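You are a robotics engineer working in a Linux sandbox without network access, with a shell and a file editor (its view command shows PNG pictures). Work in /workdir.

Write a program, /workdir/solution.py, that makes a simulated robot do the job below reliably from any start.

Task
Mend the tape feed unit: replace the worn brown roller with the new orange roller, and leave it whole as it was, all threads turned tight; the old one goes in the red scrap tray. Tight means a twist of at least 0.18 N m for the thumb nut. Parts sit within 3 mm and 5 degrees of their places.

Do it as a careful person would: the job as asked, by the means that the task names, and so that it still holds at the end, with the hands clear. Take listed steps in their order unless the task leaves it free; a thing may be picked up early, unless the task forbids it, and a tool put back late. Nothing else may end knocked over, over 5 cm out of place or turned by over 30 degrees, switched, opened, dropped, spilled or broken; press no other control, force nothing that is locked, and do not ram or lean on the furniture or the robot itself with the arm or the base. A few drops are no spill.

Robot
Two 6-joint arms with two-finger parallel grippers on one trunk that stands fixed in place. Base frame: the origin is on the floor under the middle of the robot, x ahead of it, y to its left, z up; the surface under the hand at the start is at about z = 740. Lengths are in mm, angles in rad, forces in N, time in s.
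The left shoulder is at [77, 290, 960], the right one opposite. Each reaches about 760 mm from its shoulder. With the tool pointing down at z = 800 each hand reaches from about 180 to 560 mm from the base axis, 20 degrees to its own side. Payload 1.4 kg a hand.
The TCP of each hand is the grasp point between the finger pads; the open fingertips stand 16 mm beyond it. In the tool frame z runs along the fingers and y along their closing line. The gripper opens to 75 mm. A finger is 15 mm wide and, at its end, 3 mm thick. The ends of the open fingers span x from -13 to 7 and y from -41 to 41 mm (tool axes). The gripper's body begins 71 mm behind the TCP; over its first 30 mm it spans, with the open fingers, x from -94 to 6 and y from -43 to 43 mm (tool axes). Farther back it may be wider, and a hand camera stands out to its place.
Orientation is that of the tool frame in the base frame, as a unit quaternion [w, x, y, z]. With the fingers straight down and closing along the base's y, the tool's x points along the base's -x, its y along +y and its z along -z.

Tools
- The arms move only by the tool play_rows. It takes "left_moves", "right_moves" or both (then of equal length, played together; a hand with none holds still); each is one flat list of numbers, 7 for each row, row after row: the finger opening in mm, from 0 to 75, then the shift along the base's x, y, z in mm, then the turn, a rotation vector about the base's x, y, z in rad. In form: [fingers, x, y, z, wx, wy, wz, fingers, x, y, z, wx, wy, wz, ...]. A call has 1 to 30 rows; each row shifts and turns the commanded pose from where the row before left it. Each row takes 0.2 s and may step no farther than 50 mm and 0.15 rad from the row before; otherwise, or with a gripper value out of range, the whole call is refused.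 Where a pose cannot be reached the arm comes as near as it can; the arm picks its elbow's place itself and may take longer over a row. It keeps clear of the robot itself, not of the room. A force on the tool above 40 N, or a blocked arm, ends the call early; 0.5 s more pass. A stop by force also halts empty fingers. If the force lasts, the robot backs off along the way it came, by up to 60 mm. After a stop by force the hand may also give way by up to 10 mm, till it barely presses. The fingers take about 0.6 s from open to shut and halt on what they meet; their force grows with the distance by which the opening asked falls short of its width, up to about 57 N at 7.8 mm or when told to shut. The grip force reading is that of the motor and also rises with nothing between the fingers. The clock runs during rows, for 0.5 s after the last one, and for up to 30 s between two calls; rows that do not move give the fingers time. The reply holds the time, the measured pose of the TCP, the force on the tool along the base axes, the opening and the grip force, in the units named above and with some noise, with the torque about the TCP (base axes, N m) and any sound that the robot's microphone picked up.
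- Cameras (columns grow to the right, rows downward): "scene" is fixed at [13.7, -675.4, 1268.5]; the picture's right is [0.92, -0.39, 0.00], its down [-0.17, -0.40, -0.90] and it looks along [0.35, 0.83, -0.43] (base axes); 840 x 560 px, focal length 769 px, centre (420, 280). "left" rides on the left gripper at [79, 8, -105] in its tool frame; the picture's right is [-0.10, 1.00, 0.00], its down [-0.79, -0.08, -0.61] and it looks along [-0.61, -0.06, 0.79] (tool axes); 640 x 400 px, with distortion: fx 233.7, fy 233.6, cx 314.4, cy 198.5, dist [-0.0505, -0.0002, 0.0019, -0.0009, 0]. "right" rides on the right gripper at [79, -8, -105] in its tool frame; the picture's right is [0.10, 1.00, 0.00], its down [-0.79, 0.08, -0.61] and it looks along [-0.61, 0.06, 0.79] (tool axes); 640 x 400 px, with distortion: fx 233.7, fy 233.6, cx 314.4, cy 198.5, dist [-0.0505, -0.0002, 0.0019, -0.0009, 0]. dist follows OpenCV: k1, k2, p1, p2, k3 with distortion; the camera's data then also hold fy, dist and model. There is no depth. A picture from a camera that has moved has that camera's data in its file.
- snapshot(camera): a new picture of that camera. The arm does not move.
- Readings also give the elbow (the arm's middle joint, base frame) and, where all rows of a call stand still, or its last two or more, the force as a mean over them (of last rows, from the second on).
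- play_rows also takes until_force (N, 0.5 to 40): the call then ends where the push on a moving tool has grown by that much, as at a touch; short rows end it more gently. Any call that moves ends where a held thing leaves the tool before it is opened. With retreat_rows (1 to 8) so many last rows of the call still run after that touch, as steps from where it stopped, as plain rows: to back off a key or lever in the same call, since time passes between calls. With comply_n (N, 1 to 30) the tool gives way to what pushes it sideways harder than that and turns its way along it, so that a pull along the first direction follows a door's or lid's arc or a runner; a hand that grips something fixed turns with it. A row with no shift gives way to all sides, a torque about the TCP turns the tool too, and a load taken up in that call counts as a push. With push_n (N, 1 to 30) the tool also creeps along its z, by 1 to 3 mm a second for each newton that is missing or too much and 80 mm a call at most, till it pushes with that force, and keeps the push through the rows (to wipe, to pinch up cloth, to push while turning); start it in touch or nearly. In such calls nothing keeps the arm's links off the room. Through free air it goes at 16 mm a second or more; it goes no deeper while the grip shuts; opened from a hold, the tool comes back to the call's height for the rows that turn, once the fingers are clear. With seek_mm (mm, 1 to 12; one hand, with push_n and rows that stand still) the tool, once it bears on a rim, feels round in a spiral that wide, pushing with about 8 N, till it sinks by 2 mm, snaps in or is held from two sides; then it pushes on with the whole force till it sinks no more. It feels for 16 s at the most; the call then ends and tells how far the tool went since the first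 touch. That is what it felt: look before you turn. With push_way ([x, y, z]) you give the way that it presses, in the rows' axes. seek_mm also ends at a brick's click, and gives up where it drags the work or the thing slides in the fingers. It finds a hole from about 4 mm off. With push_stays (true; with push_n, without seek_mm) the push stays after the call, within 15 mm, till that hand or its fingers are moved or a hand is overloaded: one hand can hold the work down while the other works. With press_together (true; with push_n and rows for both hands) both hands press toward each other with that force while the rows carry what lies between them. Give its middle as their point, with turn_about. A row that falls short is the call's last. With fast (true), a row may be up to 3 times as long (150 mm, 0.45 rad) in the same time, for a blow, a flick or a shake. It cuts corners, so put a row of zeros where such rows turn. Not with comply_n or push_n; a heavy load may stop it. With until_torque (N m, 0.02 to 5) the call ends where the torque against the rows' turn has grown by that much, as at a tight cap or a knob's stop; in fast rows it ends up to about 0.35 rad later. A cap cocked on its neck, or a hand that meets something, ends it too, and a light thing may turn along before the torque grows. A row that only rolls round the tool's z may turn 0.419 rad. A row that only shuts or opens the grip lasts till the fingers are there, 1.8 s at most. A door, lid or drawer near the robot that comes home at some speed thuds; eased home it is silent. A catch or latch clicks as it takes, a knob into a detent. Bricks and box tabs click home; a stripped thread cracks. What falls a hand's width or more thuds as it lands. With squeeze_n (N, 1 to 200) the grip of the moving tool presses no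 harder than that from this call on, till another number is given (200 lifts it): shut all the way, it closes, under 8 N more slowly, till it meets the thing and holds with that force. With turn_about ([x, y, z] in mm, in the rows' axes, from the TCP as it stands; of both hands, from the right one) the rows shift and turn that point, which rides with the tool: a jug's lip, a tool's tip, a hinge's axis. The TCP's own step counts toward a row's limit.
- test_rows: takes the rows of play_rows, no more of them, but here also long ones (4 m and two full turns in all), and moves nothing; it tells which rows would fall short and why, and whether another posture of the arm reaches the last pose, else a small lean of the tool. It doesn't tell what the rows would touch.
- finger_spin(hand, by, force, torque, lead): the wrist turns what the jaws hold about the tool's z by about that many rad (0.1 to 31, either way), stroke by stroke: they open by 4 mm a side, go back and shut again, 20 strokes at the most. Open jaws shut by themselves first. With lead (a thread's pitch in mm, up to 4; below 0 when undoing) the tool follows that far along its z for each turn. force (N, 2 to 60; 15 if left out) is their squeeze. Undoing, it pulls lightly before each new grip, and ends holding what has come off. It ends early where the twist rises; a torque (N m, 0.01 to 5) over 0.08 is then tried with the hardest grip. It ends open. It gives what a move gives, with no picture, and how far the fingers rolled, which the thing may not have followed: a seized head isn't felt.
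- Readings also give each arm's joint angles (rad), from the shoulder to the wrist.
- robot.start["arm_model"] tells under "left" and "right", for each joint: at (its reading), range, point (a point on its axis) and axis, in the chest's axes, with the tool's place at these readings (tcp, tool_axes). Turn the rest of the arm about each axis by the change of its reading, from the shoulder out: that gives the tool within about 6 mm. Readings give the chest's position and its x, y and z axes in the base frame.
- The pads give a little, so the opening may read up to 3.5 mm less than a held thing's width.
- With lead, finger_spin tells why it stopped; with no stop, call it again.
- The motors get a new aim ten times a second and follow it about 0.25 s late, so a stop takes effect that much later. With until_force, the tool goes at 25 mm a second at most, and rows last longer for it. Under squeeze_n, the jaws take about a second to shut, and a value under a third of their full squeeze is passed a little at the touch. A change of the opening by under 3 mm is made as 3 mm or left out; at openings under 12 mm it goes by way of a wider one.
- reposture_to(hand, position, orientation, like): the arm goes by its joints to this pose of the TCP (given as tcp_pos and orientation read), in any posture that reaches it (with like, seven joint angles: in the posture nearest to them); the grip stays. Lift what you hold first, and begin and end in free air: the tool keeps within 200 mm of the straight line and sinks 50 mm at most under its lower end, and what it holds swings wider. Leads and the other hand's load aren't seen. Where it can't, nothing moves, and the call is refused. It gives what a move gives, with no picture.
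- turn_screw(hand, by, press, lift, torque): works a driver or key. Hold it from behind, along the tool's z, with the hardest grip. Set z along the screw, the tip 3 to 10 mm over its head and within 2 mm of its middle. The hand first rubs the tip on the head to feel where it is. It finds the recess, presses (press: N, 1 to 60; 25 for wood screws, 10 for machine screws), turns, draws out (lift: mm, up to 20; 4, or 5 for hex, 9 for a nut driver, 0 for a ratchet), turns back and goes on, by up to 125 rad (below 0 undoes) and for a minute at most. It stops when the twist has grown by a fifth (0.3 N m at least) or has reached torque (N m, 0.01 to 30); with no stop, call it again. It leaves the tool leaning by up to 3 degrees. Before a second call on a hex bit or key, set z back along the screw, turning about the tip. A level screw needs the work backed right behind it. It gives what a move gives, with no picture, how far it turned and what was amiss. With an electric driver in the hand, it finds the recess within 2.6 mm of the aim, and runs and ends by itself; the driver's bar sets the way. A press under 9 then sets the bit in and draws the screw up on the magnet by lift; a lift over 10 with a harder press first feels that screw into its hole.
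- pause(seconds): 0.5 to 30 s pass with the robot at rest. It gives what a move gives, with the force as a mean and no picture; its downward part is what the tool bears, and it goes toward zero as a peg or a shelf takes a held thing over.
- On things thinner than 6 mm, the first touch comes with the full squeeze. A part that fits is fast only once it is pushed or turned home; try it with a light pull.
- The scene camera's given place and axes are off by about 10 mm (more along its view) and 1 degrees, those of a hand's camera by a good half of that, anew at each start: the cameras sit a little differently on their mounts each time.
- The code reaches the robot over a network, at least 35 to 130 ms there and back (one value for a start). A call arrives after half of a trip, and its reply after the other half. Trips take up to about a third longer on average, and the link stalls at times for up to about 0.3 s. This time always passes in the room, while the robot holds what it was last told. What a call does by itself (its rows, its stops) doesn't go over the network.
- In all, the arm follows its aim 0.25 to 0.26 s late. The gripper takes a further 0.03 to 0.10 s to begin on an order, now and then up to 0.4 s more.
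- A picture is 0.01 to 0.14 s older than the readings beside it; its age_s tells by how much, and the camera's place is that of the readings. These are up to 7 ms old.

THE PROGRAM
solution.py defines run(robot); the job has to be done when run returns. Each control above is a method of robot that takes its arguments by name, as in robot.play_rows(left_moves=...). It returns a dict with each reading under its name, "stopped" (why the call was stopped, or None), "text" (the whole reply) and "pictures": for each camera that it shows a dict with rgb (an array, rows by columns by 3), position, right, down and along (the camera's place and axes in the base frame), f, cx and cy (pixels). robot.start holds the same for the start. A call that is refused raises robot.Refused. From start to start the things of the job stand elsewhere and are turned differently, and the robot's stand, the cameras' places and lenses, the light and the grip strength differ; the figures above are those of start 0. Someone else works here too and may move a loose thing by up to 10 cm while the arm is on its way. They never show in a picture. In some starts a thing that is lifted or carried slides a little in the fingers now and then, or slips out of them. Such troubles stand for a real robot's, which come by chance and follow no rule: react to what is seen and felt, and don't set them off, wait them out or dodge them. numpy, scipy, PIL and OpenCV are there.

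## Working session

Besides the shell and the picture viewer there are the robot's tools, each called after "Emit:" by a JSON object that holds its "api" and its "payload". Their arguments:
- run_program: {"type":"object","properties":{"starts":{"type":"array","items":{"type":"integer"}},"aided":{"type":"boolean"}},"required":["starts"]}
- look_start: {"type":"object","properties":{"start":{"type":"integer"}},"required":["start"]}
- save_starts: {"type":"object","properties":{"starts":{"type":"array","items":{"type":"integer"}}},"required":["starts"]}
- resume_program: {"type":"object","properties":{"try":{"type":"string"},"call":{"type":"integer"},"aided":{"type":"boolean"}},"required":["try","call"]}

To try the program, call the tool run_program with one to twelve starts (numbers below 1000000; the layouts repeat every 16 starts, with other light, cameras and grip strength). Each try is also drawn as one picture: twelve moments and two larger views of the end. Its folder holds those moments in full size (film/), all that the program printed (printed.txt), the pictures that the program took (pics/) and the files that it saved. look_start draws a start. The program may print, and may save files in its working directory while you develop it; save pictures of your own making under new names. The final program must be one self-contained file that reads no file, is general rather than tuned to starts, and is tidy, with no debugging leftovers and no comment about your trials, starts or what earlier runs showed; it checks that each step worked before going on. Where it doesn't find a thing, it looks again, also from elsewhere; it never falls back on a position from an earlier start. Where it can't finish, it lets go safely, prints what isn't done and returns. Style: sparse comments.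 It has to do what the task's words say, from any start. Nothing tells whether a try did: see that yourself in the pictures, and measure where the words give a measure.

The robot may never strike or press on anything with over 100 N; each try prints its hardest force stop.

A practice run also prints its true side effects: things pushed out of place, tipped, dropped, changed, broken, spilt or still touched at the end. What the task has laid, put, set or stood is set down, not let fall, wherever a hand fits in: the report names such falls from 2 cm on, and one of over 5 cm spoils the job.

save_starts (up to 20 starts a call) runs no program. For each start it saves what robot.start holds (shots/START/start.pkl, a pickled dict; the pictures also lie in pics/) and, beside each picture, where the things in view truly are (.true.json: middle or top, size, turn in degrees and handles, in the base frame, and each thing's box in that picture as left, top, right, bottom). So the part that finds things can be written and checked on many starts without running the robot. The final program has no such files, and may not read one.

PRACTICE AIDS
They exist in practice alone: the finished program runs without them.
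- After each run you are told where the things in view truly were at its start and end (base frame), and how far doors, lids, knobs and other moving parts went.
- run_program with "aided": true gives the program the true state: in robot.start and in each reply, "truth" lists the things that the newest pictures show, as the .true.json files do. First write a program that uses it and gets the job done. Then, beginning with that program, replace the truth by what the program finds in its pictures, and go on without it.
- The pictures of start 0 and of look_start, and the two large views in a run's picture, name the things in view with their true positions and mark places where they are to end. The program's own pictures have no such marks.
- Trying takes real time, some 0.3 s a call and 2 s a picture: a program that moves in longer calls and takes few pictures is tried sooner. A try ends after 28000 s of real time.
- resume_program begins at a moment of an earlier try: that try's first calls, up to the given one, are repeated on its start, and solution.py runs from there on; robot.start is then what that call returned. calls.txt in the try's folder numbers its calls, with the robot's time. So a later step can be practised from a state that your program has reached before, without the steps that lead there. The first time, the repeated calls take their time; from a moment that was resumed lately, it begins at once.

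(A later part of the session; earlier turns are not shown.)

```bash
cd /workdir; sed -n 1,520p dev/main.py
```

```text
"""Mends the tape feed unit: nuts off, bridge off, rollers swapped, bridge on, nuts tight.

Lengths are in mm, angles in rad. Poses are 4 x 4 matrices. Things are found by fitting their outlines
to the hand cameras' pictures; the unit also serves as the landmark that corrects the arms' readings.
"""
from itertools import permutations, product

import cv2
import numpy as np
from scipy.ndimage import distance_transform_edt, gaussian_filter1d
from scipy.spatial.transform import Rotation

UP = np.array([0.0, 0.0, 1.0])
TABLE = 740.0
PLATE = TABLE + 40
TRAVEL, CLOSE = PLATE + 85, 28.0
STUD, STUD_TOP, AXLE, AXLE_TOP = 62.0, 47.0, 16.5, 37.0
BRIDGE_SEAT, NUT_SEAT, THREAD_START, PITCH = 30.0, 38.0, 44.0, 1.0

LEAN = np.radians(-15)
PAD, TIP = np.array([-1.0, 0.0, 11.0]), 17.0
WRIST = np.array([-44.0, 0.0, -130.0])
FINGER = np.array([(6.1, 21.95, -45.8), (6.1, 14.2, -27.4), (5.9, 7.45, -10.5), (5.75, 2.65, 16.8),
                   (5.05, 0.15, 16.9), (-5.25, 0.05, 16.5), (-18.0, 0.05, 2.2), (-49.7, 2.15, -33.1)])
FINGER_GREY = (0.99, 1.0, 0.95)
ARROW = [(-22.05, -2.35), (-22.05, 2.35), (-34.9, 2.35), (-34.9, 5.9), (-46.1, 0), (-34.9, -5.9), (-34.9, -2.35)]
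BLOOM = {'white': 0.55, 'pale': 0.3}
CELL = 2.5


class Setback(Exception):
    """A step did not work, but may when tried again."""


class Impasse(Exception):
    """The job cannot be finished."""


# Geometry

def turn(w):
    return Rotation.from_rotvec(w).as_matrix()


def rotvec(R):
    return Rotation.from_matrix(R).as_rotvec()


def pose(p=(0, 0, 0), R=np.eye(3)):
    T = np.eye(4)
    T[:3, :3], T[:3, 3] = R, p
    return T


def upright(p, yaw=0.0):
    return pose(p, turn(yaw * UP))


def inv(T):
    return pose(-T[:3, :3].T @ T[:3, 3], T[:3, :3].T)


def apply(T, X):
    return np.asarray(X) @ T[:3, :3].T + T[:3, 3]


def raised(T, dz):
    return pose(dz * UP) @ T


def yaw_of(T):
    return np.arctan2(-T[0, 1], T[1, 1])


def level(T):
    return upright(T[:3, 3], yaw_of(T))


def wrap(angle):
    return (angle + np.pi) % (2 * np.pi) - np.pi


def apart(A, B):
    return np.linalg.norm(A[:2, 3] - B[:2, 3])


def angle(A, B):
    return np.linalg.norm(rotvec(A[:3, :3] @ B[:3, :3].T))


def grid(*axes):
    return np.stack(np.meshgrid(*axes, indexing='ij'), -1).reshape(-1, len(axes))


def hand_pose(point, yaw, lean=LEAN):
    """The tool pointing down with its pads at the point."""
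    R = turn(yaw * UP) @ np.diag([-1.0, 1, -1]) @ turn([0, lean, 0])
    return pose(point - R @ PAD, R)


def aloft(T):
    """The tool's pose, raised so that it clears the unit."""
    return raised(T, max(TRAVEL - apply(T, PAD)[2], 0))


def tool_pose(part, grasp, T, yaw):
    """Where the tool is when it holds the part at T, turned as near to the yaw as the part's symmetry allows."""
    spin, middle = wrap(yaw - yaw_of(T @ inv(grasp))), apply(T, part.middle)
    return upright(middle, spin if part.round else np.pi * round(spin / np.pi)) @ pose(-middle) @ T @ inv(grasp)


def box_gap(X, box):
    T, low, high = box
    Y = apply(inv(T), X)
    d = np.maximum(low - Y, Y - high)
    return np.linalg.norm(np.maximum(d, 0), axis=-1) + np.minimum(d.max(-1), 0)


def behind(eye, X, low, high):
    d = X - eye + 1e-9
    a, b = (low - eye) / d, (high - eye) / d
    return np.maximum(np.minimum(a, b).max(1), 0) < np.minimum(np.maximum(a, b).min(1), 0.999)


def between(box, eye, X):
    T, low, high = box
    return behind(apply(inv(T), eye), apply(inv(T), X), low, high)


CELLS = np.stack(np.meshgrid(np.arange(110, 680, CELL), np.arange(-620, 620, CELL), indexing='ij'), -1)


def cell_value(field, X):
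    i = np.round((X[..., :2] - CELLS[0, 0]) / CELL).astype(int)
    i = np.clip(i, 0, np.array(field.shape) - 1)
    return field[i[..., 0], i[..., 1]]


# Outlines: for an eye in the thing's frame, a list of (colour layer, points, directions)

def line(a, b, n, margin=None):
    a, b = np.array(a, float), np.array(b, float)
    margin = 0.5 / n if margin is None else margin
    return a + np.linspace(margin, 1 - margin, n)[:, None] * (b - a), np.tile((b - a) / np.linalg.norm(b - a), (n, 1))


def join(pieces):
    return np.vstack([p[0] for p in pieces]), np.vstack([p[1] for p in pieces])


def circle(r, z, at=(0, 0), n=24, sense=1):
    a = np.arange(n) * 2 * np.pi / n
    u = np.c_[np.cos(a), np.sin(a)]
    return np.c_[at + r * u, np.full(n, z)], sense * np.c_[-u[:, 1], u[:, 0], 0 * a]


def drum(eye, r, z0, z1, n=60):
    X, D = circle(r, 0, n=n)
    facing = ((eye - X) * X)[:, :2].sum(1) > 0
    pieces = [(X[facing != seen] + z * UP, D[facing != seen] * (sense if seen else -sense))
              for z, seen, sense in ((z1, eye[2] > z1, 1), (z0, eye[2] < z0, -1))]
    count = int(np.ceil(n * (z1 - z0) / (2 * np.pi * r) * np.linalg.norm(eye[:2]) / np.linalg.norm(eye)))
    for i in np.flatnonzero(facing != np.roll(facing, 1)):
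        top, bottom = X[i] + z1 * UP, X[i] + z0 * UP
        pieces.append(line(top, bottom, count) if facing[i] else line(bottom, top, count))
    return join(pieces)


def clear_of(eye, piece, r, z0, z1):
    """The points that show neither before nor behind the drum."""
    X, D = piece
    ray = (X - eye) / np.linalg.norm(X - eye, axis=1)[:, None]
    P = X[:, None] + np.arange(-25, 25.1, 0.5)[:, None] * ray[:, None]
    keep = ~((np.hypot(P[..., 0], P[..., 1]) < r) & (P[..., 2] > z0) & (P[..., 2] < z1)).any(1)
    return X[keep], D[keep]


def face(eye, r, height, n, sense=1):
    """A circle on that end of a round part which shows, if one shows well enough."""
    rise = (eye[2] - height / 2) / np.linalg.norm(eye)
    X, D = circle(r, height * (rise > 0), n=n, sense=sense * np.sign(rise))
    return (X, D) if abs(rise) > 0.45 else (X[:0], D[:0])


def block(eye, a, b, z0, z1, n=30, margin=0.05):
    c = [(a, -b), (a, b), (-a, b), (-a, -b)]
    z = np.where([eye[0] > a, eye[1] > b, eye[0] < -a, eye[1] < -b], z0, z1)
    return join([line((*c[i], z[i]), (*c[(i + 1) % 4], z[i]), n, margin) for i in range(4)])


def fingers_outline(opening):
    counts = [8, 8, 8, 2, 4, 10, 10]
    X, D = join([line(FINGER[i], FINGER[i + 1], n, 0.3 if n == 2 else None) for i, n in enumerate(counts)])
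    X[:, 1] += opening / 2
    return lambda eye: [('dark', np.vstack([X, X * [1, -1, 1]]), np.vstack([D, D * [-1, 1, -1]]))]


# Things

class Thing:
    """Its frame lies in the middle of its underside, with y along its length."""
    tilts, profile, tints = (0,), None, None

    def __init__(self, name):
        self.name, self.round, self.middle = name, self.width == self.length, self.height / 2 * UP
        self.hull = np.vstack([circle(r, z)[0] for r, z in self.profile]) if self.round else self.corners()
        self.pose, self.seat, self.entry = None, None, None
        self.mounted = self.lost = self.missed = False

    def loose_outlines(self):
        return [self.outline]

    def box(self):
        half = np.array([self.width, self.length, 0]) / 2
        return self.pose, -half, half + self.height * UP

    def corners(self):
        return grid([-self.width / 2, self.width / 2], [-self.length / 2, self.length / 2], [0, self.height])

    def footing(self):
        """The point under its middle that is as low as its lowest."""
        return np.r_[apply(self.pose, self.middle)[:2], apply(self.pose, self.hull)[:, 2].min()]

    def stands(self):
        return self.pose[2, 2] > 0.998

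    def resting(self, R):
        """Its pose, turned by R, on a footing at the origin."""
        return pose((*-(R @ self.middle)[:2], -(self.hull @ R[2]).min()), R)

    def ways_to_rest(self):
        return [self.resting(turn(yaw * UP) @ turn([0, np.radians(tilt), 0]))
                for tilt in self.tilts for yaw in (np.arange(12) * np.pi / 6 if tilt % 180 else [0])]

    def has_tint(self, view, T):
        low, high = self.tints
        tint = view.tint(T, circle(*self.tint_ring)[0])
        return np.all((tint > low) & (tint < high))

    def stamp(self, yaw, margin):
        reach = np.ceil((np.hypot(self.width, self.length) / 2 + 15) / CELL)
        axis = np.arange(-reach, reach + 1) * CELL
        X = grid(axis, axis, [0]) @ turn(yaw * UP)
        if self.round:
            inside = np.linalg.norm(X, axis=1) < self.width / 2 + margin
        else:
            inside = (abs(X[:, 0]) < self.width / 2 + margin) & (abs(X[:, 1]) < self.length / 2 + margin)
        return inside.reshape(len(axis), -1).astype(np.float32)


class Unit(Thing):
    """Its frame lies on top of the plate, and the red arrow points along -x."""
    width, length, height, layer = 100, 170, 0, 'white'

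    def outline(self, eye):
        arrow = join([line((*ARROW[i], 0), (*ARROW[(i + 1) % 7], 0), n, 0.25 if n > 1 else 0.5)
                      for i, n in enumerate([1, 4, 1, 4, 4, 1, 4])])
        X, D = block(eye, 44, 84.65, -40, -40)
        keep = (abs(X[:, 1]) > 62) & (abs(X[:, 0]) > 14)
        feet = [(X[keep], D[keep])]
        for y in (-96.85, 96.85):
            X, D = block(eye - [0, y, 0], 12.05, 10, -40, -36.4, 6)
            X[:, 1] += y
            keep = (abs(X[:, 1]) > 87) & ~behind(eye, X, (-47, -84, -40), (47, 84, 0))
            feet.append((X[keep], D[keep]))
        X, D = join(feet)
        keep = ~behind(eye, X, (-52, -87, -7), (52, 87, 1))
        screws = [circle(1.55, 2.3, at, 6) for at in grid([-35.95, 35.95], [-72.9, 72.9])]
        pieces = dict(white=block(eye, 50.1, 84.85, -6, 0), red=arrow, dark=join(screws + [(X[keep], D[keep])]))
        fittings = [((-15, -77, 29), (15, 77, 40)), ((-17, -33, 0), (17, 33, 30))]
        for y in (-STUD, STUD):
            fittings += [((-14, y - 14, 38), (14, y + 14, 60)), ((-8, y - 8, 0), (8, y + 8, 30))]
        outline = []
        for layer, (X, D) in pieces.items():
            shown = ~np.any([behind(eye, X, *box) for box in fittings], 0)
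            outline.append((layer, X[shown], D[shown]))
        return outline


class Tray(Thing):
    width, length, height, layer = 110, 130, 35, 'red'
    tints, tint_ring = [(0.3, -0.15), (1.5, 0.17)], (42, 5)

    def outline(self, eye):
        return [('red', *block(eye, 55, 65, 35, 35, 15, 0.15))]


class Part(Thing):
    """A thing that is handled. A grasp is its pose in the tool's frame."""
    reversible, leans, offsets = True, np.radians([-45, -30, -15, 0, 15, 35]), [(0, 0)]

    def __init__(self, name, tints=None):
        super().__init__(name)
        self.tints, self.opening = tints or self.tints, self.width + 15
        self.grasp = inv(hand_pose(self.grip * UP, np.pi / 2))

    def on_edge(self):
        return not self.round and self.pose[2, 2] < 0.5

    def span(self, grasp):
        return self.height if abs(grasp[1, 2]) > 0.8 else self.width

    def upright_lean(self, grasp):
        """The lean of the hand that would stand it up."""
        axis = -grasp[:3, 2] if self.reversible and grasp[2, 2] > 0 else grasp[:3, 2]
        return None if abs(axis[1]) > 0.6 else np.arctan2(axis[0], -axis[2])

    def grip_pose(self, yaw, lean, along=0.0, across=0.0):
        """The tool's pose for a grip, at the nearest yaw that suits the way it lies."""
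        if not self.round:
            side = np.copysign(1, wrap(yaw - yaw_of(self.pose)))
            return self.pose @ hand_pose(np.array([side * across, side * along, self.grip]), side * np.pi / 2, lean)
        if self.stands():
            return hand_pose(apply(self.pose, self.grip * UP), yaw, lean)
        if self.pose[2, 2] > -0.99:
            yaw += wrap(4 * (np.arctan2(self.pose[1, 2], self.pose[0, 2]) - yaw)) / 4
        return hand_pose(np.maximum(apply(self.pose, self.middle), self.footing() + 11 * UP), yaw, lean)


class Bridge(Part):
    width, length, height, layer, grip, squeeze = 26, 150, 8, 'white', 6, 40
    tints, tint_ring = [(-0.3, -0.25), (0.35, 0.32)], (10, 8)
    leans, offsets = np.radians([-25, -15, 0]), grid([0, -25, 25, -38, 38, -48, 48, -58, 58], [0, -4, 4])

    def outline(self, eye):
        X, D = circle(12.6, 8, n=36)
        X[:, 1] += 61.7 * np.sign(X[:, 1].round(6))
        sides = [line((12.6, -STUD, 8), (12.6, STUD, 8), 25), line((-12.6, STUD, 8), (-12.6, -STUD, 8), 25)]
        return [('pale', *join([(X, D), *sides, self.holes(eye)[0][1:]]))]

    def holes(self, eye):
        holes = [circle(r, 8, (0, side * y), 12, -1) for r, y in ((3.65, STUD), (4.5, AXLE)) for side in (-1, 1)]
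        return [('pale', *join(holes))]


class BridgeOnEdge(Thing):
    width, length, height, layer = 8, 140, 26, 'white'

    def outline(self, eye):
        return [('pale', *join([line((x, -15 * x, 26), (x, 15 * x, 26), 25) for x in (-4, 4)]))]


class Roller(Part):
    width, length, height, layer, grip, squeeze = 31, 31, 22, 'tawny', 11, 30
    tilts, profile, tint_ring = (0, 90), [(15.75, 0), (15.75, 22)], (12, 20)

    def outline(self, eye, layer='warm'):
        return [(layer, *join([drum(eye, 15.75, 1.5, 20.6), face(eye, 8, 22, 24, -1)]))]

    def loose_outlines(self):
        return [self.outline, lambda eye: self.outline(eye, 'tawny')]


class Nut(Part):
    width, length, height, layer, grip, squeeze = 25, 25, 16, 'brass', 12.5, 40
    tilts, profile, reversible = (0, 45, 90, 180), [(7, 0), (12.5, 5.4), (12.5, 16)], False
    tints, tint_ring = [(-0.8, 0.12), (0.6, 3)], (11, 7)

    def outline(self, eye):
        return [('yellow', *drum(eye, 12.45, 5.4, 15.8)), ('dark', *face(eye, 3.2, 16, 16))]

    def whole_outline(self, eye):
        """On the table the nut mirrors the green, and stands out only by its lack of blue."""
        head, collar = (12.55, 5.4, 15.8), (7, 0, 5.4)
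        shape = join([clear_of(eye, drum(eye, *head), *collar), clear_of(eye, drum(eye, *collar, 36), *head)])
        return [('brass', *shape), ('dark', *face(eye, 3.1, 16, 32))]

    def loose_outlines(self):
        return [self.whole_outline]


# Vision

class Fit:
    """Seen is the share of the outline that shows, match the share of that on an edge, main that of its first layer."""

    def __init__(self, pose, match=0.0, main=0.0, seen=0.0, strain=0.0):
        self.pose, self.match, self.main, self.seen, self.merit = pose, match, main, seen, match - 0.01 * strain


class View:
    """One picture. Poses are in the camera's frame, except where place (the camera's own pose) is used."""

    def __init__(self, picture, gains=(1, 1, 1)):
        self.picture, self.place = picture, None
        self.sighted = self.load_seen = False
        r, g, b = np.moveaxis(picture['rgb'].astype(np.float32), 2, 0)
        self.layers = dict(white=0.7 * r + 0.3 * b, pale=2 * r - 1.2 * g, dark=-(r + 2 * g + b) / 4, red=r - g,
                           warm=r - b, yellow=(r + g) / 2 - b,
                           brass=150 * (np.maximum(r, g) - b) / (np.maximum(r, g) + 15))
        self.rgb = np.minimum(picture['rgb'] * gains, 255 * min(gains)).astype(np.float32)
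        r, g, b = np.moveaxis(self.rgb, 2, 0)
        self.layers['tawny'] = 60 * np.arcsinh(np.minimum(r - g, 2.5 * (g - b) - 0.6 * (r - g)) / 40)
        self.hidden = np.zeros(r.shape, np.uint8)

    def project(self, X):
        p = self.picture
        x, y = np.moveaxis(np.clip(X[..., :2] / np.maximum(X[..., 2:], 1e-3), -4, 4), -1, 0)
        k1, k2, p1, p2, k3 = p.get('dist', np.zeros(5))
        r2 = np.minimum(x * x + y * y, 4.2)
        k = 1 + r2 * (k1 + r2 * (k2 + r2 * k3))
        return np.stack([p['f'] * (x * k + 2 * p1 * x * y + p2 * (r2 + 2 * x * x)) + p['cx'],
                         p.get('fy', p['f']) * (y * k + p1 * (r2 + 2 * y * y) + 2 * p2 * x * y) + p['cy']], -1)

    def cover(self, mask, X, hull=True):
        u = np.round(self.project(X)).astype(np.int32)
        u = cv2.convexHull(u) if hull else u
        cv2.fillPoly(mask, [u], 1)
        cv2.polylines(mask, [u], True, 1, 5)
        return mask

    def hide_hand(self, tool, opening):
        finger = np.vstack([(7, 31, -72), (7, 31, -57), (6.5, 27, -53), FINGER, (-85, 0, -60), (-40, 0, -72)])
        for side in (1, -1):
            self.cover(self.hidden, apply(tool, (finger + [0, opening / 2, 0]) * [1, side, 1]), hull=False)
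        half = max(opening / 2 + 31, 47)
        self.cover(self.hidden, apply(tool, grid([7], [-half, half], [-57, -110])))

    @staticmethod
    def pixel(image, u):
        i = np.clip(np.round(u).astype(int), 0, [image.shape[1] - 1, image.shape[0] - 1])
        return image[i[..., 1], i[..., 0]]

    def shown(self, u, mask):
        return (u > 4).all(-1) & (u < np.array(mask.shape[::-1]) - 5).all(-1) & (self.pixel(mask, u) == 0)

    def normals(self, T, X, D):
        u = self.project(apply(T, X))
        t = self.project(apply(T, X + 0.2 * D)) - u
        t /= np.linalg.norm(t, axis=1)[:, None] + 1e-9
        return u, np.c_[-t[:, 1], t[:, 0]]

    def edges(self, layer, u, n, reach):
        """The steepest fall of the layer along each normal."""
        d = np.arange(-reach - 2, reach + 2.01, 0.25)
        P, t = u[:, None] + d[:, None] * n[:, None], np.c_[n[:, 1], -n[:, 0]][:, None]
        profile = sum(cv2.remap(self.layers[layer], (P + k * t).astype(np.float32), None, cv2.INTER_LINEAR,
                                borderMode=cv2.BORDER_REPLICATE) for k in (-1, 0, 1)) / 3
        fall, d = -4 * gaussian_filter1d(profile, 2.5, axis=1, order=1)[:, 7:-7], d[7:-7]
        peak = (fall[:, 1:-1] >= fall[:, :-2]) & (fall[:, 1:-1] > fall[:, 2:])
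        merit = np.where(peak, (fall * np.exp(-0.5 * (d / reach) ** 2))[:, 1:-1], -1)
        i = merit.argmax(1) + 1
        a, b, c = (fall[np.arange(len(u)), i + k] for k in (-1, 0, 1))
        offset = d[i] + 0.125 * np.clip((a - c) / np.minimum(a - 2 * b + c, -1e-6), -1, 1) + BLOOM.get(layer, 0)
        return u + offset[:, None] * n, (merit.max(1) > 0) & (b > 5)

    def best_shift(self, outline, T, shifts, mask):
        score = np.zeros(len(shifts))
        for layer, X, D in outline(inv(T)[:3, 3]):
            slope = np.stack(np.gradient(cv2.GaussianBlur(self.layers[layer], (0, 0), 2))[::-1], -1)
            u = self.project(apply(T, X) + shifts[:, None])
            fall = -(self.pixel(slope, u) * self.normals(T, X, D)[1]).sum(-1)
            score += (np.clip(fall, -4, 8) * self.shown(u, mask)).sum(1)
        return shifts[score.argmax()]

    def fit(self, outline, A, B, spread, shifts=None, reaches=(5, 3, 2, 2), mask=None, swell=0.2, within=0.8):
        """Fits A @ step @ B to the picture. Spread is the expected size of the step; shifts are tried first."""
        mask = self.hidden if mask is None else mask
        spread, x = np.r_[spread, swell], np.zeros(7)
        if shifts is not None:
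            x[:3] = self.best_shift(outline, A @ B, shifts @ A[:3, :3].T, mask) @ A[:3, :3] / spread[:3]

        def place(x):
            return A @ pose(x[:3] * spread[:3], turn(x[3:6] * spread[3:6])) @ B

        def miss(x):
            return ((self.project(apply(place(x), X)) - edge) * normal).sum(1) + first * x[6] * swell

        for reach in reaches:
            T, found, shown = place(x), [], []
            for k, (layer, X, D) in enumerate(piece for piece in outline(inv(T)[:3, 3]) if len(piece[1])):
                u, normal = self.normals(T, X, D)
                edge, ok = self.edges(layer, u, normal, reach)
                shown.append(self.shown(u, mask))
                ok &= shown[-1]
                found.append((X[ok], edge[ok], normal[ok], np.full(ok.sum(), k == 0)))
            X, edge, normal, first = (np.concatenate(column) for column in zip(*found))
            if len(X) < 12:
                return Fit(T)
            for _ in range(4):
                r = miss(x)
                J = np.array([(miss(x + 1e-3 * d) - r) * 1e3 for d in np.eye(7)]).T
                w = min(6, 16 / reach) / (1 + (5 * r / reach) ** 2)
                x = x - np.linalg.solve(J.T @ (w[:, None] * J) + np.eye(7), J.T @ (w * r) + x)
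        hit, all_shown = abs(miss(x)) < within, np.concatenate(shown)
        return Fit(place(x), hit.sum() / all_shown.sum(), hit[first].sum() / max(shown[0].sum(), 1), all_shown.mean(),
                   x[:6] @ x[:6] + min(x[6] ** 2, 4))

    def from_above(self, z, mask):
        """The picture laid onto the cells at height z: pixels, and which of them show."""
        u = self.project(apply(inv(self.place), np.dstack([CELLS, np.full(CELLS.shape[:2], z)])))
        return u, self.shown(u, mask)

    def dark_spots(self):
        """For each pixel, how much darker it is than all of a ring round it."""
        depths = []
        for r in (4, 6, 9, 13):
            image = cv2.GaussianBlur(self.layers['pale'], (0, 0), r / 4)
            ring = cv2.circle(np.zeros((2 * r + 1, 2 * r + 1), np.uint8), (r, r), r, 1)
            depths.append(cv2.erode(image, ring) - image)
        return cv2.GaussianBlur(np.maximum(np.max(depths, 0), 0), (0, 0), 1) * (self.hidden == 0)

    def rows_of_holes(self, near, count=4):
        """Poses of the bridge's top for which three dark spots in a line, or better four, would be its holes."""
        depth, p = self.dark_spots(), self.picture
        rows, columns = np.nonzero((depth == cv2.dilate(depth, np.ones((7, 7)))) & (depth > 8))
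        u = np.c_[columns, rows][np.argsort(-depth[rows, columns])[:40]].astype(float)
        if len(u) < 3:
            return []
        lens = np.array([[p['f'], 0, p['cx']], [0, p.get('fy', p['f']), p['cy']], [0, 0, 1]])
        rays = np.c_[cv2.undistortPoints(u[:, None], lens, np.array(p.get('dist', np.zeros(5))))[:, 0], np.ones(len(u))]
        trios = np.array(list(permutations(range(len(u)), 3)))
        a, b, c = rays[trios].swapaxes(0, 1)
        normal = np.cross(a, c)
        outer = a * (np.cross(b, c) * normal).sum(1, keepdims=True) / (2 * AXLE)
        inner = c * (np.cross(a, b) * normal).sum(1, keepdims=True) / (STUD - AXLE)
        span = np.linalg.norm(inner - outer, axis=1, keepdims=True) + 1e-12
        along = (inner - outer) / span
        middle = inner * (STUD + AXLE) / span - AXLE * along
        score = self.pixel(depth, u)[trios].min(1)
```

```bash
cd /workdir; sed -n 520,1010p dev/main.py
```

```text
        score = self.pixel(depth, u)[trios].min(1)
        score += self.pixel(cv2.dilate(depth, np.ones((7, 7))), self.project(middle + STUD * along))
        middle, along = apply(self.place, middle), along @ self.place[:3, :3].T
        fair = (abs((b * normal).sum(1)) * p['f'] < 2.5 * np.linalg.norm(normal, axis=1)) & (abs(along[:, 2]) < 0.6)
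        fair &= (outer[:, 2] > 0) & (inner[:, 2] > 0) & (abs(middle[:, 2] - PLATE - 15) < 65)
        fair &= np.linalg.norm(middle[:, :2] - near[:2, 3], axis=1) < 240  # the leaflet shows a bridge too
        return [pose(middle[i], turn(np.arctan2(-along[i, 0], along[i, 1]) * UP) @ turn([np.arcsin(along[i, 2]), 0, 0]))
                for i in np.flatnonzero(fair)[np.argsort(-score[fair])[:count]]]

    def green(self, u):
        r, g, b = np.moveaxis(self.pixel(cv2.GaussianBlur(self.rgb, (0, 0), 1.5), u), -1, 0)
        return (g - r > 0.12 * g + 3) & (g > b)

    def tint(self, T, X):
        """Redness and yellowness at those of the points that show."""
        u = self.project(apply(T, X))
        u = u[self.shown(u, self.hidden)]
        if len(u) < len(X) / 3:
            return np.full(2, np.nan)
        r, g, b = np.median(self.pixel(self.rgb, u), 0)
        return np.array([r - g, g - b]) / np.clip(r, 30, 190)

    def blobs(self, thing, z, mask, on_green, count=6):
        """Poses at height z where a patch of the thing's size stands out in the thing's colour."""
        u, shown = self.from_above(z, mask)
        shown = shown.astype(np.float32)
        image, green = self.pixel(self.layers[thing.layer], u) * shown, self.green(u) * shown
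        yaws = [0.0] if thing.round else np.radians(np.arange(-90, 90, 7.5))
        scores = []
        for yaw in yaws:
            core, rim = thing.stamp(yaw, 0), thing.stamp(yaw, 14) - thing.stamp(yaw, 3)
            in_core, core_shown = (cv2.filter2D(a, -1, core / core.sum()) for a in (image, shown))
            in_rim, rim_green, rim_shown = (cv2.filter2D(a, -1, rim / rim.sum()) for a in (image, green, shown))
            fair = (core_shown > 0.45) & (rim_shown > 0.3) & (rim_green >= on_green * rim_shown)
            scores.append(fair * (in_core / (core_shown + 0.05) - in_rim / (rim_shown + 0.05)))
        score, best = np.max(scores, 0), np.argmax(scores, 0)
        for _ in range(count):
            i = np.unravel_index(score.argmax(), score.shape)
            if score[i] < 15:
                return
            yield upright((*CELLS[i], z), yaws[best[i]])
            score[np.linalg.norm(CELLS - CELLS[i], axis=2) < 0.8 * thing.width] = 0


# The robot

class Arm:
    """Kinematics, to tell beforehand which poses can be reached."""

    def __init__(self, start, name):
        model, chest = start['arm_model'][name], np.array(start['chest position'])
        self.live = np.ptp(model['range'], axis=1) > 0
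        self.at, self.range, self.axis = (np.array(model[key])[self.live] for key in ('at', 'range', 'axis'))
        self.point = np.array(model['point'])[self.live] + chest
        self.tool = pose(model['tcp'] + chest, Rotation.from_matrix(np.transpose(model['tool_axes'])).as_matrix())

    def forward(self, q):
        R, t, axes, points = np.tile(np.eye(3), (len(q), 1, 1)), np.zeros((len(q), 3)), [], []
        for i, (axis, point) in enumerate(zip(self.axis, self.point)):
            axes.append(R @ axis)
            points.append(R @ point + t)
            R = R @ turn(np.outer(q[:, i] - self.at[i], axis))
            t = points[-1] - R @ point
        return R @ self.tool[:3, 3] + t, R @ self.tool[:3, :3], np.stack(axes, 1), np.stack(points, 1)

    def solve(self, T):
        """The joint angles for each pose, and how far they stay from their limits; below 0 it is out of reach."""
        d, d0 = T[:, :2, 3] - self.point[0, :2], self.point[3, :2] - self.point[0, :2]
        q = np.tile([0, 0.5, 1.8, 0.9, 1.57, 0], (len(T), 1))
        q[:, 0] = self.at[0] + self.axis[0, 2] * (np.arctan2(d[:, 1], d[:, 0]) - np.arctan2(d0[1], d0[0]))
        _, R, axes, _ = self.forward(q)
        q[:, 5] = (rotvec(T[:, :3, :3] @ R.swapaxes(1, 2)) * axes[:, 5]).sum(1)
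        for _ in range(9):
            p, R, axes, points = self.forward(q)
            error = np.c_[(T[:, :3, 3] - p) / 300, rotvec(T[:, :3, :3] @ R.swapaxes(1, 2))]
            J = np.concatenate([np.cross(axes, p[:, None] - points) / 300, axes], 2)
            step = np.linalg.solve(J @ J.swapaxes(1, 2) + 1e-4 * np.eye(6), J @ error[..., None])
            q = q + np.clip(step[..., 0], -0.5, 0.5)
        margin = np.minimum(q - self.range[:, 0], self.range[:, 1] - q).min(1)
        return q, np.where(np.linalg.norm(error, axis=1) < 2e-3, margin, -1)


def camera_pose(picture):
    axes = np.array([picture['right'], picture['down'], picture['along']]).T
    return pose(picture['position'], Rotation.from_matrix(axes).as_matrix())


def hand_points(opening):
    """Points on the fingers, the body and the camera, in the tool's frame."""
    edge = np.vstack([line(a, b, 5, 0)[0] for a, b in zip(FINGER[:-1], FINGER[1:])])
    outer = np.c_[edge[:, 0], np.interp(edge[:, 2], FINGER[:4, 2], FINGER[:4, 1]), edge[:, 2]]
    finger = np.vstack([edge, outer, grid([6, -25, -55], [31], [-55, -72])]) + [0, opening / 2, 0]
    body = grid([-94, -75, -55], [-43, -20, 0, 20, 43], [-50, -100])
    camera, wrist = grid([40, 70, 100], [-28, 0, 28], [-85, -120]), grid([-80, -10], [-35, 35], [-140, -180])
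    return np.vstack([finger, finger * [1, -1, 1], body, camera, wrist])


class Hand:
    """All poses given and taken are true ones; shift and tilt lead from the arm's readings to those."""

    def __init__(self, robot, name):
        self.robot, self.name, self.side = robot, name, 1 if name == 'left' else -1
        self.arm = Arm(robot.start, name)
        self.shift, self.tilt = np.zeros(3), np.eye(3)
        self.note(robot.start)
        self.aim, self.opening = self.reading, float(np.clip(self.width, 0, 75))
        self.mount = inv(camera_pose(robot.start['pictures'][name])) @ self.reading
        self.tool, self.gains, self.short, self.barred = None, None, False, []
        self.part, self.grasp, self.holding = None, None, False
        self.rest_pose = hand_pose(np.array([300, 380 * self.side, 970]), 0, 0)

    def note(self, reply):
        w, x, y, z = reply[self.name + '_orientation']
        self.reading = pose(reply[self.name + '_tcp_pos'], Rotation.from_quat([x, y, z, w]).as_matrix())
        self.width = reply[self.name + '_grip_width']
        self.joints = np.array(reply[self.name + '_joint angles'])[self.arm.live]
        self.push, self.torque = reply[self.name + '_wrist_force'][2], reply[self.name + '_wrist_torque'][2]

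    def to_true(self, T):
        R = self.tilt @ T[:3, :3]
        return pose(apply(T, WRIST) + self.shift - R @ WRIST, R)

    def to_reading(self, T):
        R = self.tilt.T @ T[:3, :3]
        return pose(apply(T, WRIST) - self.shift - R @ WRIST, R)

    def pose(self):
        return self.to_true(self.reading)

    def correct(self, T):
        self.shift, self.tilt = apply(T, WRIST) - apply(self.reading, WRIST), T[:3, :3] @ self.reading[:3, :3].T

    def margin(self, poses):
        return self.arm.solve(np.array([self.to_reading(T) for T in poses]))[1]

    def unwound(self, yaw):
        middle = -self.side * np.pi / 4
        return middle + wrap(yaw - middle)

    def calibrate(self, view):
        """Finds the tool in the camera's frame from the open fingers, and the colour cast from their grey."""
        across = np.arange(-14, 14.1, 1.5)
        fit = view.fit(fingers_outline(self.width), np.eye(4), self.mount, [4, 4, 9, 0.007, 0.007, 0.007],
                       grid(across, across, np.arange(-24, 31, 3)), swell=0.3)
        if fit.match > 0.85:
            view.hide_hand(fit.pose, self.width)
            cast = view.rgb[cv2.erode(view.hidden, np.ones((15, 15))) > 0].mean(0) / FINGER_GREY
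            self.tool, self.gains = fit.pose, cast[1] / cast
        return self.tool is not None

    def picture(self):
        picture = self.robot.snapshot(camera=self.name)['pictures'][self.name]
        self.reading = camera_pose(picture) @ self.mount
        return picture

    def play(self, steps, **options):
        """Plays (opening, pose) rows, where a pose of None stands still. Tells whether the call was stopped."""
        for first in range(0, len(steps), 30):
            rows, aim = [], self.aim
            for opening, T in steps[first:first + 30]:
                T = aim if T is None else self.to_reading(T)
                rows += [opening, *(T[:3, 3] - aim[:3, 3]), *rotvec(T[:3, :3] @ aim[:3, :3].T)]
                aim = T
            try:
                reply = self.robot.play_rows(**{self.name + '_moves': [round(float(v), 5) for v in rows]}, **options)
            except self.robot.Refused as refusal:
                raise Setback(f'a move was refused ({refusal})') from None
            self.note(reply)
            self.short = any('out of reach' in key for key in reply)
            self.aim, self.opening = self.reading if reply['stopped'] or self.short else aim, opening
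            if self.holding and (self.width < self.span() - 7 or 'left the tool' in (reply['stopped'] or '')):
                self.holding, self.part.pose, self.part.lost = False, self.load_pose(), True
                raise Setback(f'the {self.part.name} slipped out of the fingers')
            if reply['stopped'] or self.short:
                return bool(reply['stopped'])
        return False

    def way(self, goals, step, turn_step=0.135):
        A, poses = self.to_true(self.aim), []
        for B in goals:
            spin = (self.unwound(yaw_of(B)) - self.unwound(yaw_of(A))) * UP
            d, w = B[:3, 3] - A[:3, 3], rotvec(turn(-spin) @ B[:3, :3] @ A[:3, :3].T)
            n = int(np.ceil(max(np.linalg.norm(d) / step, (abs(spin[2]) + np.linalg.norm(w)) / turn_step, 1e-9)))
            poses += [pose(A[:3, 3] + d * t, turn(spin * t) @ turn(w * t) @ A[:3, :3]) for t in np.arange(1, n + 1) / n]
            A = B
        return poses

    def move(self, *goals, step=35, opening=None):
        """A move through free air. The aim is drawn toward the reading, so that errors after stops die away."""
        opening = self.opening if opening is None else opening
        if self.play([(opening, T) for T in self.way(goals, step)]):
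            raise Setback(f'the {self.name} hand met something')
        miss = np.linalg.norm(self.pose()[:3, 3] - goals[-1][:3, 3])
        if miss > 25 or self.short and (miss > 6 or angle(self.pose(), goals[-1]) > 0.1):
            self.barred.append(goals[-1])
            raise Setback(f'the {self.name} hand fell short')
        lag = self.reading[:3, 3] - self.aim[:3, 3], rotvec(self.reading[:3, :3] @ self.aim[:3, :3].T)
        self.aim = pose(self.aim[:3, 3] + 0.3 * lag[0], turn(0.3 * lag[1]) @ self.aim[:3, :3])

    def route(self, goal):
        """Straight to the goal where the arm can follow that line, else by its joints."""
        if self.margin(self.way([goal], 35)).min() > 0.03:
            return [goal]
        end = self.arm.solve(self.to_reading(goal)[None])[0][0]
        points, turns, _, _ = self.arm.forward(np.linspace(self.joints, end, 9)[1:-1])
        return [aloft(self.to_true(pose(p, R))) for p, R in zip(points, turns)] + [goal]

    def travel(self, goal, opening=None):
        here = self.pose()
        if apart(here, goal) < 15 and abs(wrap(yaw_of(goal) - yaw_of(here))) < 0.3:
            return self.move(goal, opening=opening)
        if aloft(here)[2, 3] > here[2, 3] + 5:
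            self.move(aloft(here))
        self.move(*self.route(aloft(goal)), goal, opening=opening)

    def sink(self, depth, step=3.0, give=3.5):
        """Goes down step by step till the hand bears on something, by its lag and its push. Tells whether it does."""
        start, push, aim = self.pose()[2, 3], self.push, self.to_true(self.aim)
        for d in np.arange(step, depth + step, step):
            stopped = self.play([(self.opening, raised(aim, -d))])
            sunk = start - self.pose()[2, 3]
            if stopped or d - sunk + (self.push - push) / 4 > give:
                self.play([(self.opening, raised(aim, -sunk - 1))])
                return True
        return False

    def pull(self, height, force):
        """Goes up, and tells how far the hand has followed."""
        start, aim = self.pose()[2, 3], self.to_true(self.aim)
        goal = raised(aim, start + height - aim[2, 3])
        self.play([(self.opening, T) for T in self.way([goal], 3.5)], until_force=force)
        return self.pose()[2, 3] - start

    def comes_free(self):
        return self.pull(13, 22) > 5.5

    def rest(self):
        if apart(self.pose(), self.rest_pose) > 40:
            self.travel(self.rest_pose)

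    def prepare(self, part):
        self.part, self.grasp = part, part.grasp

    def span(self):
        return self.part.span(self.grasp)

    def barely_holds(self):
        return apply(inv(self.grasp), PAD)[2] > self.part.height + 2.5

    def load_pose(self):
        return self.pose() @ self.grasp

    def pose_for(self, T, yaw):
        return tool_pose(self.part, self.grasp, T, yaw)

    def shut(self, before=(), squeeze=None):
        squeeze = self.part.squeeze if squeeze is None else squeeze
        stopped = self.play([*before, (0, None)], squeeze_n=squeeze, fast=bool(before))
        self.part.missed = self.width < 5
        if stopped or abs(self.width - self.span()) > 4:
            self.release()
            self.part.lost, self.part.mounted = True, False
            raise Setback(f'the fingers missed the {self.part.name}')

    def release(self):
        if self.holding:
            self.holding, self.part.pose = False, self.load_pose()
        self.play([(self.part.opening, None)])

    def arc(self, T, start, end, rise=0.0):
        """Rows that turn the hand about the part at T."""
        n = int(np.ceil(abs(end - start) / 0.42))
        return [self.pose_for(raised(T, rise * t), start + (end - start) * t) for t in np.arange(1, n + 1) / n]


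# The job

class Job:
    def __init__(self, robot):
        self.hands = [Hand(robot, 'left'), Hand(robot, 'right')]
        self.table, self.room = np.zeros(CELLS.shape[:2], bool), None
        self.unit, self.tray, self.bridge = Unit('tape feed unit'), Tray('scrap tray'), Bridge('bridge')
        self.new = Roller('orange roller', [(0.31, 0.15), (1.2, 0.7)])
        self.worn = Roller('worn roller', [(0.08, 0.08), (0.36, 0.4)])
        self.nuts = [Nut('thumb nut'), Nut('thumb nut')]
        self.parts = [self.new, self.worn, self.bridge, *self.nuts]
        self.setbacks, self.dice = 0, np.random.default_rng(0)

    def other(self, hand):
        return self.hands[hand is self.hands[0]]

    def nearest_hand(self, thing):
        return min(self.hands, key=lambda hand: apart(hand.pose(), thing.pose))

    # Seeing

    def look(self, hand):
        """Takes a picture, and sets the hand's pose and the place of its load right by it."""
        picture = hand.picture()
        if hand.tool is None and not hand.calibrate(View(picture)):
            return None
        view = View(picture, hand.gains)
        view.hide_hand(hand.tool, hand.width)
        if hand.holding:
            self.check_load(hand, view)
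            view.cover(view.hidden, apply(hand.tool @ hand.grasp, hand.part.corners()))
        if self.unit.pose is not None and apart(hand.pose(), self.unit.pose) < 175:
            view.sighted = self.sight(hand, view)
        view.place = hand.pose() @ inv(hand.tool)
        return view

    def sight(self, hand, view):
        A, B, across = hand.tool, inv(hand.pose()) @ self.unit.pose, np.arange(-24, 24.1, 2)
        fit = view.fit(self.unit.outline, A, B, [4, 4, 4, 0.015, 0.015, 0.015], reaches=(8, 5, 3, 2, 2), swell=0.3)
        if fit.match < 0.88:
            again = view.fit(self.unit.outline, A, B, [10, 10, 10, 0.06, 0.06, 0.06],
                             grid(across, across, [-10, 0, 10]), (10, 10, 8, 5, 3, 2, 2), swell=0.3)
            fit = again if again.match > max(fit.match, 0.8) else fit
        if fit.match < (0.62 if fit.main > 0.88 else 0.72) or fit.seen < 0.35:
            return False
        hand.correct(self.unit.pose @ inv(fit.pose) @ hand.tool)
        return True

    def check_load(self, hand, view):
        A, B = hand.tool @ pose(hand.grasp[:3, 3]), pose(R=hand.grasp[:3, :3])
        spread = [4, 0.5, 4, 0.01, 0.05, 0.01]
        fit = view.fit(hand.part.outline, A, B, spread)
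        if fit.match < 0.85:
            again = view.fit(hand.part.outline, A, B, spread, grid(np.arange(-15, 15.1), [0], [-6, -3, 0, 3, 6, 9]))
            fit = max(fit, again, key=lambda f: f.match)
        view.load_seen = fit.match > 0.72 and fit.seen > 0.3
        if view.load_seen:
            hand.grasp = inv(hand.tool) @ fit.pose

    def look_at_unit(self, hand):
        view = self.look(hand)
        if not view.sighted:
            raise Setback('the unit does not show clearly')
        return view

    def spot_unit(self, hand, view):
        near, arrow = np.arange(-9, 9.1, 1.5), line((-26, 0, 0), (-41, 0, 0), 7)[0]
        half_turn = upright((0, 0, 0), np.pi)
        for guess in view.blobs(self.unit, PLATE, view.hidden, 0.25, 3):
            T, spread = inv(view.place) @ guess, [15, 15, 20, 0.06, 0.06, 0.08]
            T = view.fit(self.unit.outline, T, np.eye(4), spread, grid(near, near, [0]), (8, 8, 5, 3)).pose
            for side in (T, T @ half_turn):
                if not view.tint(side, arrow)[0] > 0.25:
                    continue
                fit = view.fit(self.unit.outline, side, np.eye(4), spread)
                if fit.match > 0.85 and fit.seen > 0.5:
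                    if self.unit.pose is None:
                        self.lay_out(hand.reading, inv(fit.pose) @ hand.tool)
                    hand.correct(self.unit.pose @ inv(fit.pose) @ hand.tool)
                    view.place = hand.pose() @ inv(hand.tool)
                    return True
        return False

    def lay_out(self, reading, tool_on_unit):
        yaw = wrap(yaw_of(reading) - yaw_of(tool_on_unit))
        yaw = yaw if abs(yaw) > 0.12 else 0.0  # a smaller turn is within the error of the readings
        x, y, _ = apply(reading, WRIST) - turn(yaw * UP) @ apply(tool_on_unit, WRIST)
        self.unit.pose = upright((x, y, PLATE), yaw)
        self.seat(self.bridge, 0, BRIDGE_SEAT, STUD_TOP)
        self.seat(self.worn, AXLE, 0, AXLE_TOP)
        for nut, y in zip(self.nuts, (-STUD, STUD)):
            self.seat(nut, y, NUT_SEAT, STUD_TOP)

    def seat(self, part, y, z, entry):
        part.pose = part.seat = self.unit.pose @ pose((0, y, z))
        part.entry, part.mounted = entry - z, True

    def unit_boxes(self):
        """The body, the lugs and what stands on the plate."""
        spans = [((-50, -85, -40), (50, 85, 0)), ((-12, -107, -40), (12, 107, -33)), ((-5, -21, 0), (5, 21, AXLE_TOP))]
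        for r, top in ((7, BRIDGE_SEAT), (3, STUD_TOP)):
            spans += [((-r, y - r, 0), (r, y + r, top)) for y in (-STUD, STUD)]
        y = -(inv(self.unit.pose) @ self.worn.seat)[1, 3]
        spans.append(((-15, y - 15, 0), (15, y + 15, 29)))
        return [(self.unit.pose, *span) for span in spans] + [part.box() for part in self.parts if part.mounted]

    def masked(self, view, boxes):
        mask = view.hidden.copy()
        for T, low, high in boxes:
            view.cover(mask, apply(inv(view.place) @ T, grid(*zip(low, high))))
        return mask

    def levels(self, thing):
        """The heights at which the thing may lie, each with the boxes that may hide it there and with its support."""
        boxes, above = self.unit_boxes(), [part.box() for part in (self.bridge, *self.nuts) if part.mounted]
        levels = {TABLE: (boxes, None), PLATE: (above, boxes[0])}
        if self.bridge.mounted and thing in self.nuts:
            levels[PLATE + NUT_SEAT] = above[1:], above[0]
        return levels

    def footings(self, view, thing):
        """Where patches of the thing's colour are, other than its twin."""
        z, eye = 0.6 * thing.height, view.place[:3, 3]
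        twins = [apply(part.pose, part.middle) - eye for part in self.parts
                 if type(part) is type(thing) and part is not thing and part.pose is not None and not part.lost]
        for floor, (boxes, support) in self.levels(thing).items():
            if support is None or thing.lost and view.sighted:
                for T in view.blobs(thing, floor + z, self.masked(view, boxes), 0 if support else 0.3):
                    ray = (T[:3, 3] - eye) / np.linalg.norm(T[:3, 3] - eye)
                    least = 18 if view.sighted else 0.09 * np.linalg.norm(T[:3, 3] - eye)
                    if (all(np.linalg.norm(np.cross(ray, twin)) > least for twin in twins)
                            and (support is None or box_gap(T[:3, 3] - (z + 2) * UP, support) < 3)):
                        yield raised(T, -z)

    def fits_at(self, view, thing, footing):
        """Fits of the thing at the footing, each the best of the ways in which it may rest: merit, share seen, pose."""
        X, eye = apply(raised(footing, 3), thing.hull), view.place[:3, 3]
        boxes = [box for box in self.obstacles([thing])[1:] if not thing.round or between(box, eye, X).any()]
        near = np.arange(-9, 9.1, 1.5) * (1 if thing.round else 1.6)
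        spread = [10, 10, 2 if view.sighted else 8, 0.02, 0.02, 0.3]
        for hiding, outline in product([boxes, []] if boxes else [[]], thing.loose_outlines()):
            A, mask, fits = inv(view.place) @ footing, self.masked(view, hiding), []
            for B in thing.ways_to_rest():
                fit = view.fit(outline, A, B, spread, grid(near, near, [0]), mask=mask, swell=0.35, within=1)
                fits.append((fit.merit + 0.04 * (not fits), fit, B))
                if not 0.1 < fits[0][0] < 0.99:
                    break
            merit, fit, B = max(fits, key=lambda entry: entry[0])
            if not thing.has_tint(view, fit.pose):
                return
            yield merit, fit.seen, level(view.place @ fit.pose @ inv(B)) @ B

    def spot_bridge(self, view):
        """It may lie or hang anyhow, and white on white, so it is found by its holes."""
        bridge, fits = self.bridge, []
        top = pose(bridge.height * UP)
        for guess in [bridge.pose @ top, *view.rows_of_holes(bridge.pose)]:
            for roll in (0, 0.4, -0.4):
                fits.append(view.fit(bridge.outline, inv(view.place) @ guess @ pose(R=turn([0, roll, 0])), inv(top),
                                     [6, 6, 6, 0.08, 0.2, 0.05], swell=0.35, within=1))
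        fit = max(fits, key=lambda f: f.merit * (f.seen > 0.45))
        holes = view.fit(bridge.holes, fit.pose, np.eye(4), [0.3] * 3 + [0.002] * 3, reaches=(2,), swell=0.35, within=1)
        if fit.match < 0.6 or fit.seen < 0.45 or holes.match < 0.75 or holes.seen < 0.45:
            return False
        T = view.place @ fit.pose
        ends = apply(inv(bridge.seat) @ T, [(0, -STUD, 0), (0, STUD, 0)])
        bridge.pose, bridge.lost = level(T) if T[2, 2] > 0.995 else T, False
        if abs(abs(ends[:, :2]) - [0, STUD]).max() < 2.5 and abs(ends[:, 2] - 4).max() < 8:
            bridge.pose, bridge.mounted = raised(bridge.seat, ends[:, 2].mean()), True
        return True

    def spot_bridge_on_edge(self, view):
        bridge, rail = self.bridge, BridgeOnEdge('bridge')
        across = grid(np.arange(-4, 4.1), [0], [0])
        for T in view.blobs(rail, TABLE + rail.height, self.masked(view, self.unit_boxes()), 0.6, 2):
            fit = view.fit(rail.outline, inv(view.place) @ raised(T, -rail.height), np.eye(4),
                           [5, 0.1, 2, 0.01, 0.01, 0.1], across, swell=0.5, within=1)
            if fit.match > 0.85 and fit.seen > 0.7 and apart(T, bridge.pose) < 240:
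                bridge.pose, bridge.lost = level(view.place @ fit.pose) @ bridge.resting(turn([0, np.pi / 2, 0])), False
                return True
        return False

    def spot(self, view, thing):
        """Looks for the thing where it was, then elsewhere, the nearest first."""
        if thing is self.bridge:
            return (self.spot_bridge(view) or self.spot_bridge_on_edge(view)
                    or thing.lost and self.spot_at_home(view, thing))
        if thing.lost and self.spot_at_home(view, thing):
            return True
        if thing.pose is not None and not thing.lost:
            x, y, z = thing.footing()
            z = min(self.levels(thing), key=lambda floor: abs(floor - z))
            footing = upright((x, y, z), 0 if thing.round else yaw_of(thing.pose))
            for merit, seen, T in self.fits_at(view, thing, footing):
                same = abs(T[2, 2] - thing.pose[2, 2]) < 0.1 and apart(T, thing.pose) < 8
                if merit > (0.7 if same and seen > 0.5 else 0.8) and seen > (0.22 if same else 0.5):
                    thing.pose = T
                    return True
        found = []
        for footing in sorted(self.footings(view, thing), key=lambda T: thing.pose is None or apart(T, thing.pose)):
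            for merit, seen, T in self.fits_at(view, thing, footing):
                if merit > 0.8 and seen > 0.6 or merit > 0.93 and seen > 0.5:
                    found.append((merit + 0.3 * seen, T))
                    break
            if found and found[-1][0] > 1.15:
                break
        if found:
            thing.pose, thing.lost = max(found, key=lambda entry: entry[0])[1], False
        return bool(found)

    def spot_at_home(self, view, part):
        """Tells whether a lost part has landed on its pin, or in the tray if it is the worn roller."""
        lift = None if part.seat is None or not view.sighted else self.lift_on_pin(view, part)
        if lift is not None:
            part.pose, part.lost, part.mounted = raised(part.seat, lift), False, True
        elif part is self.worn and self.worn_in_tray(view):
```

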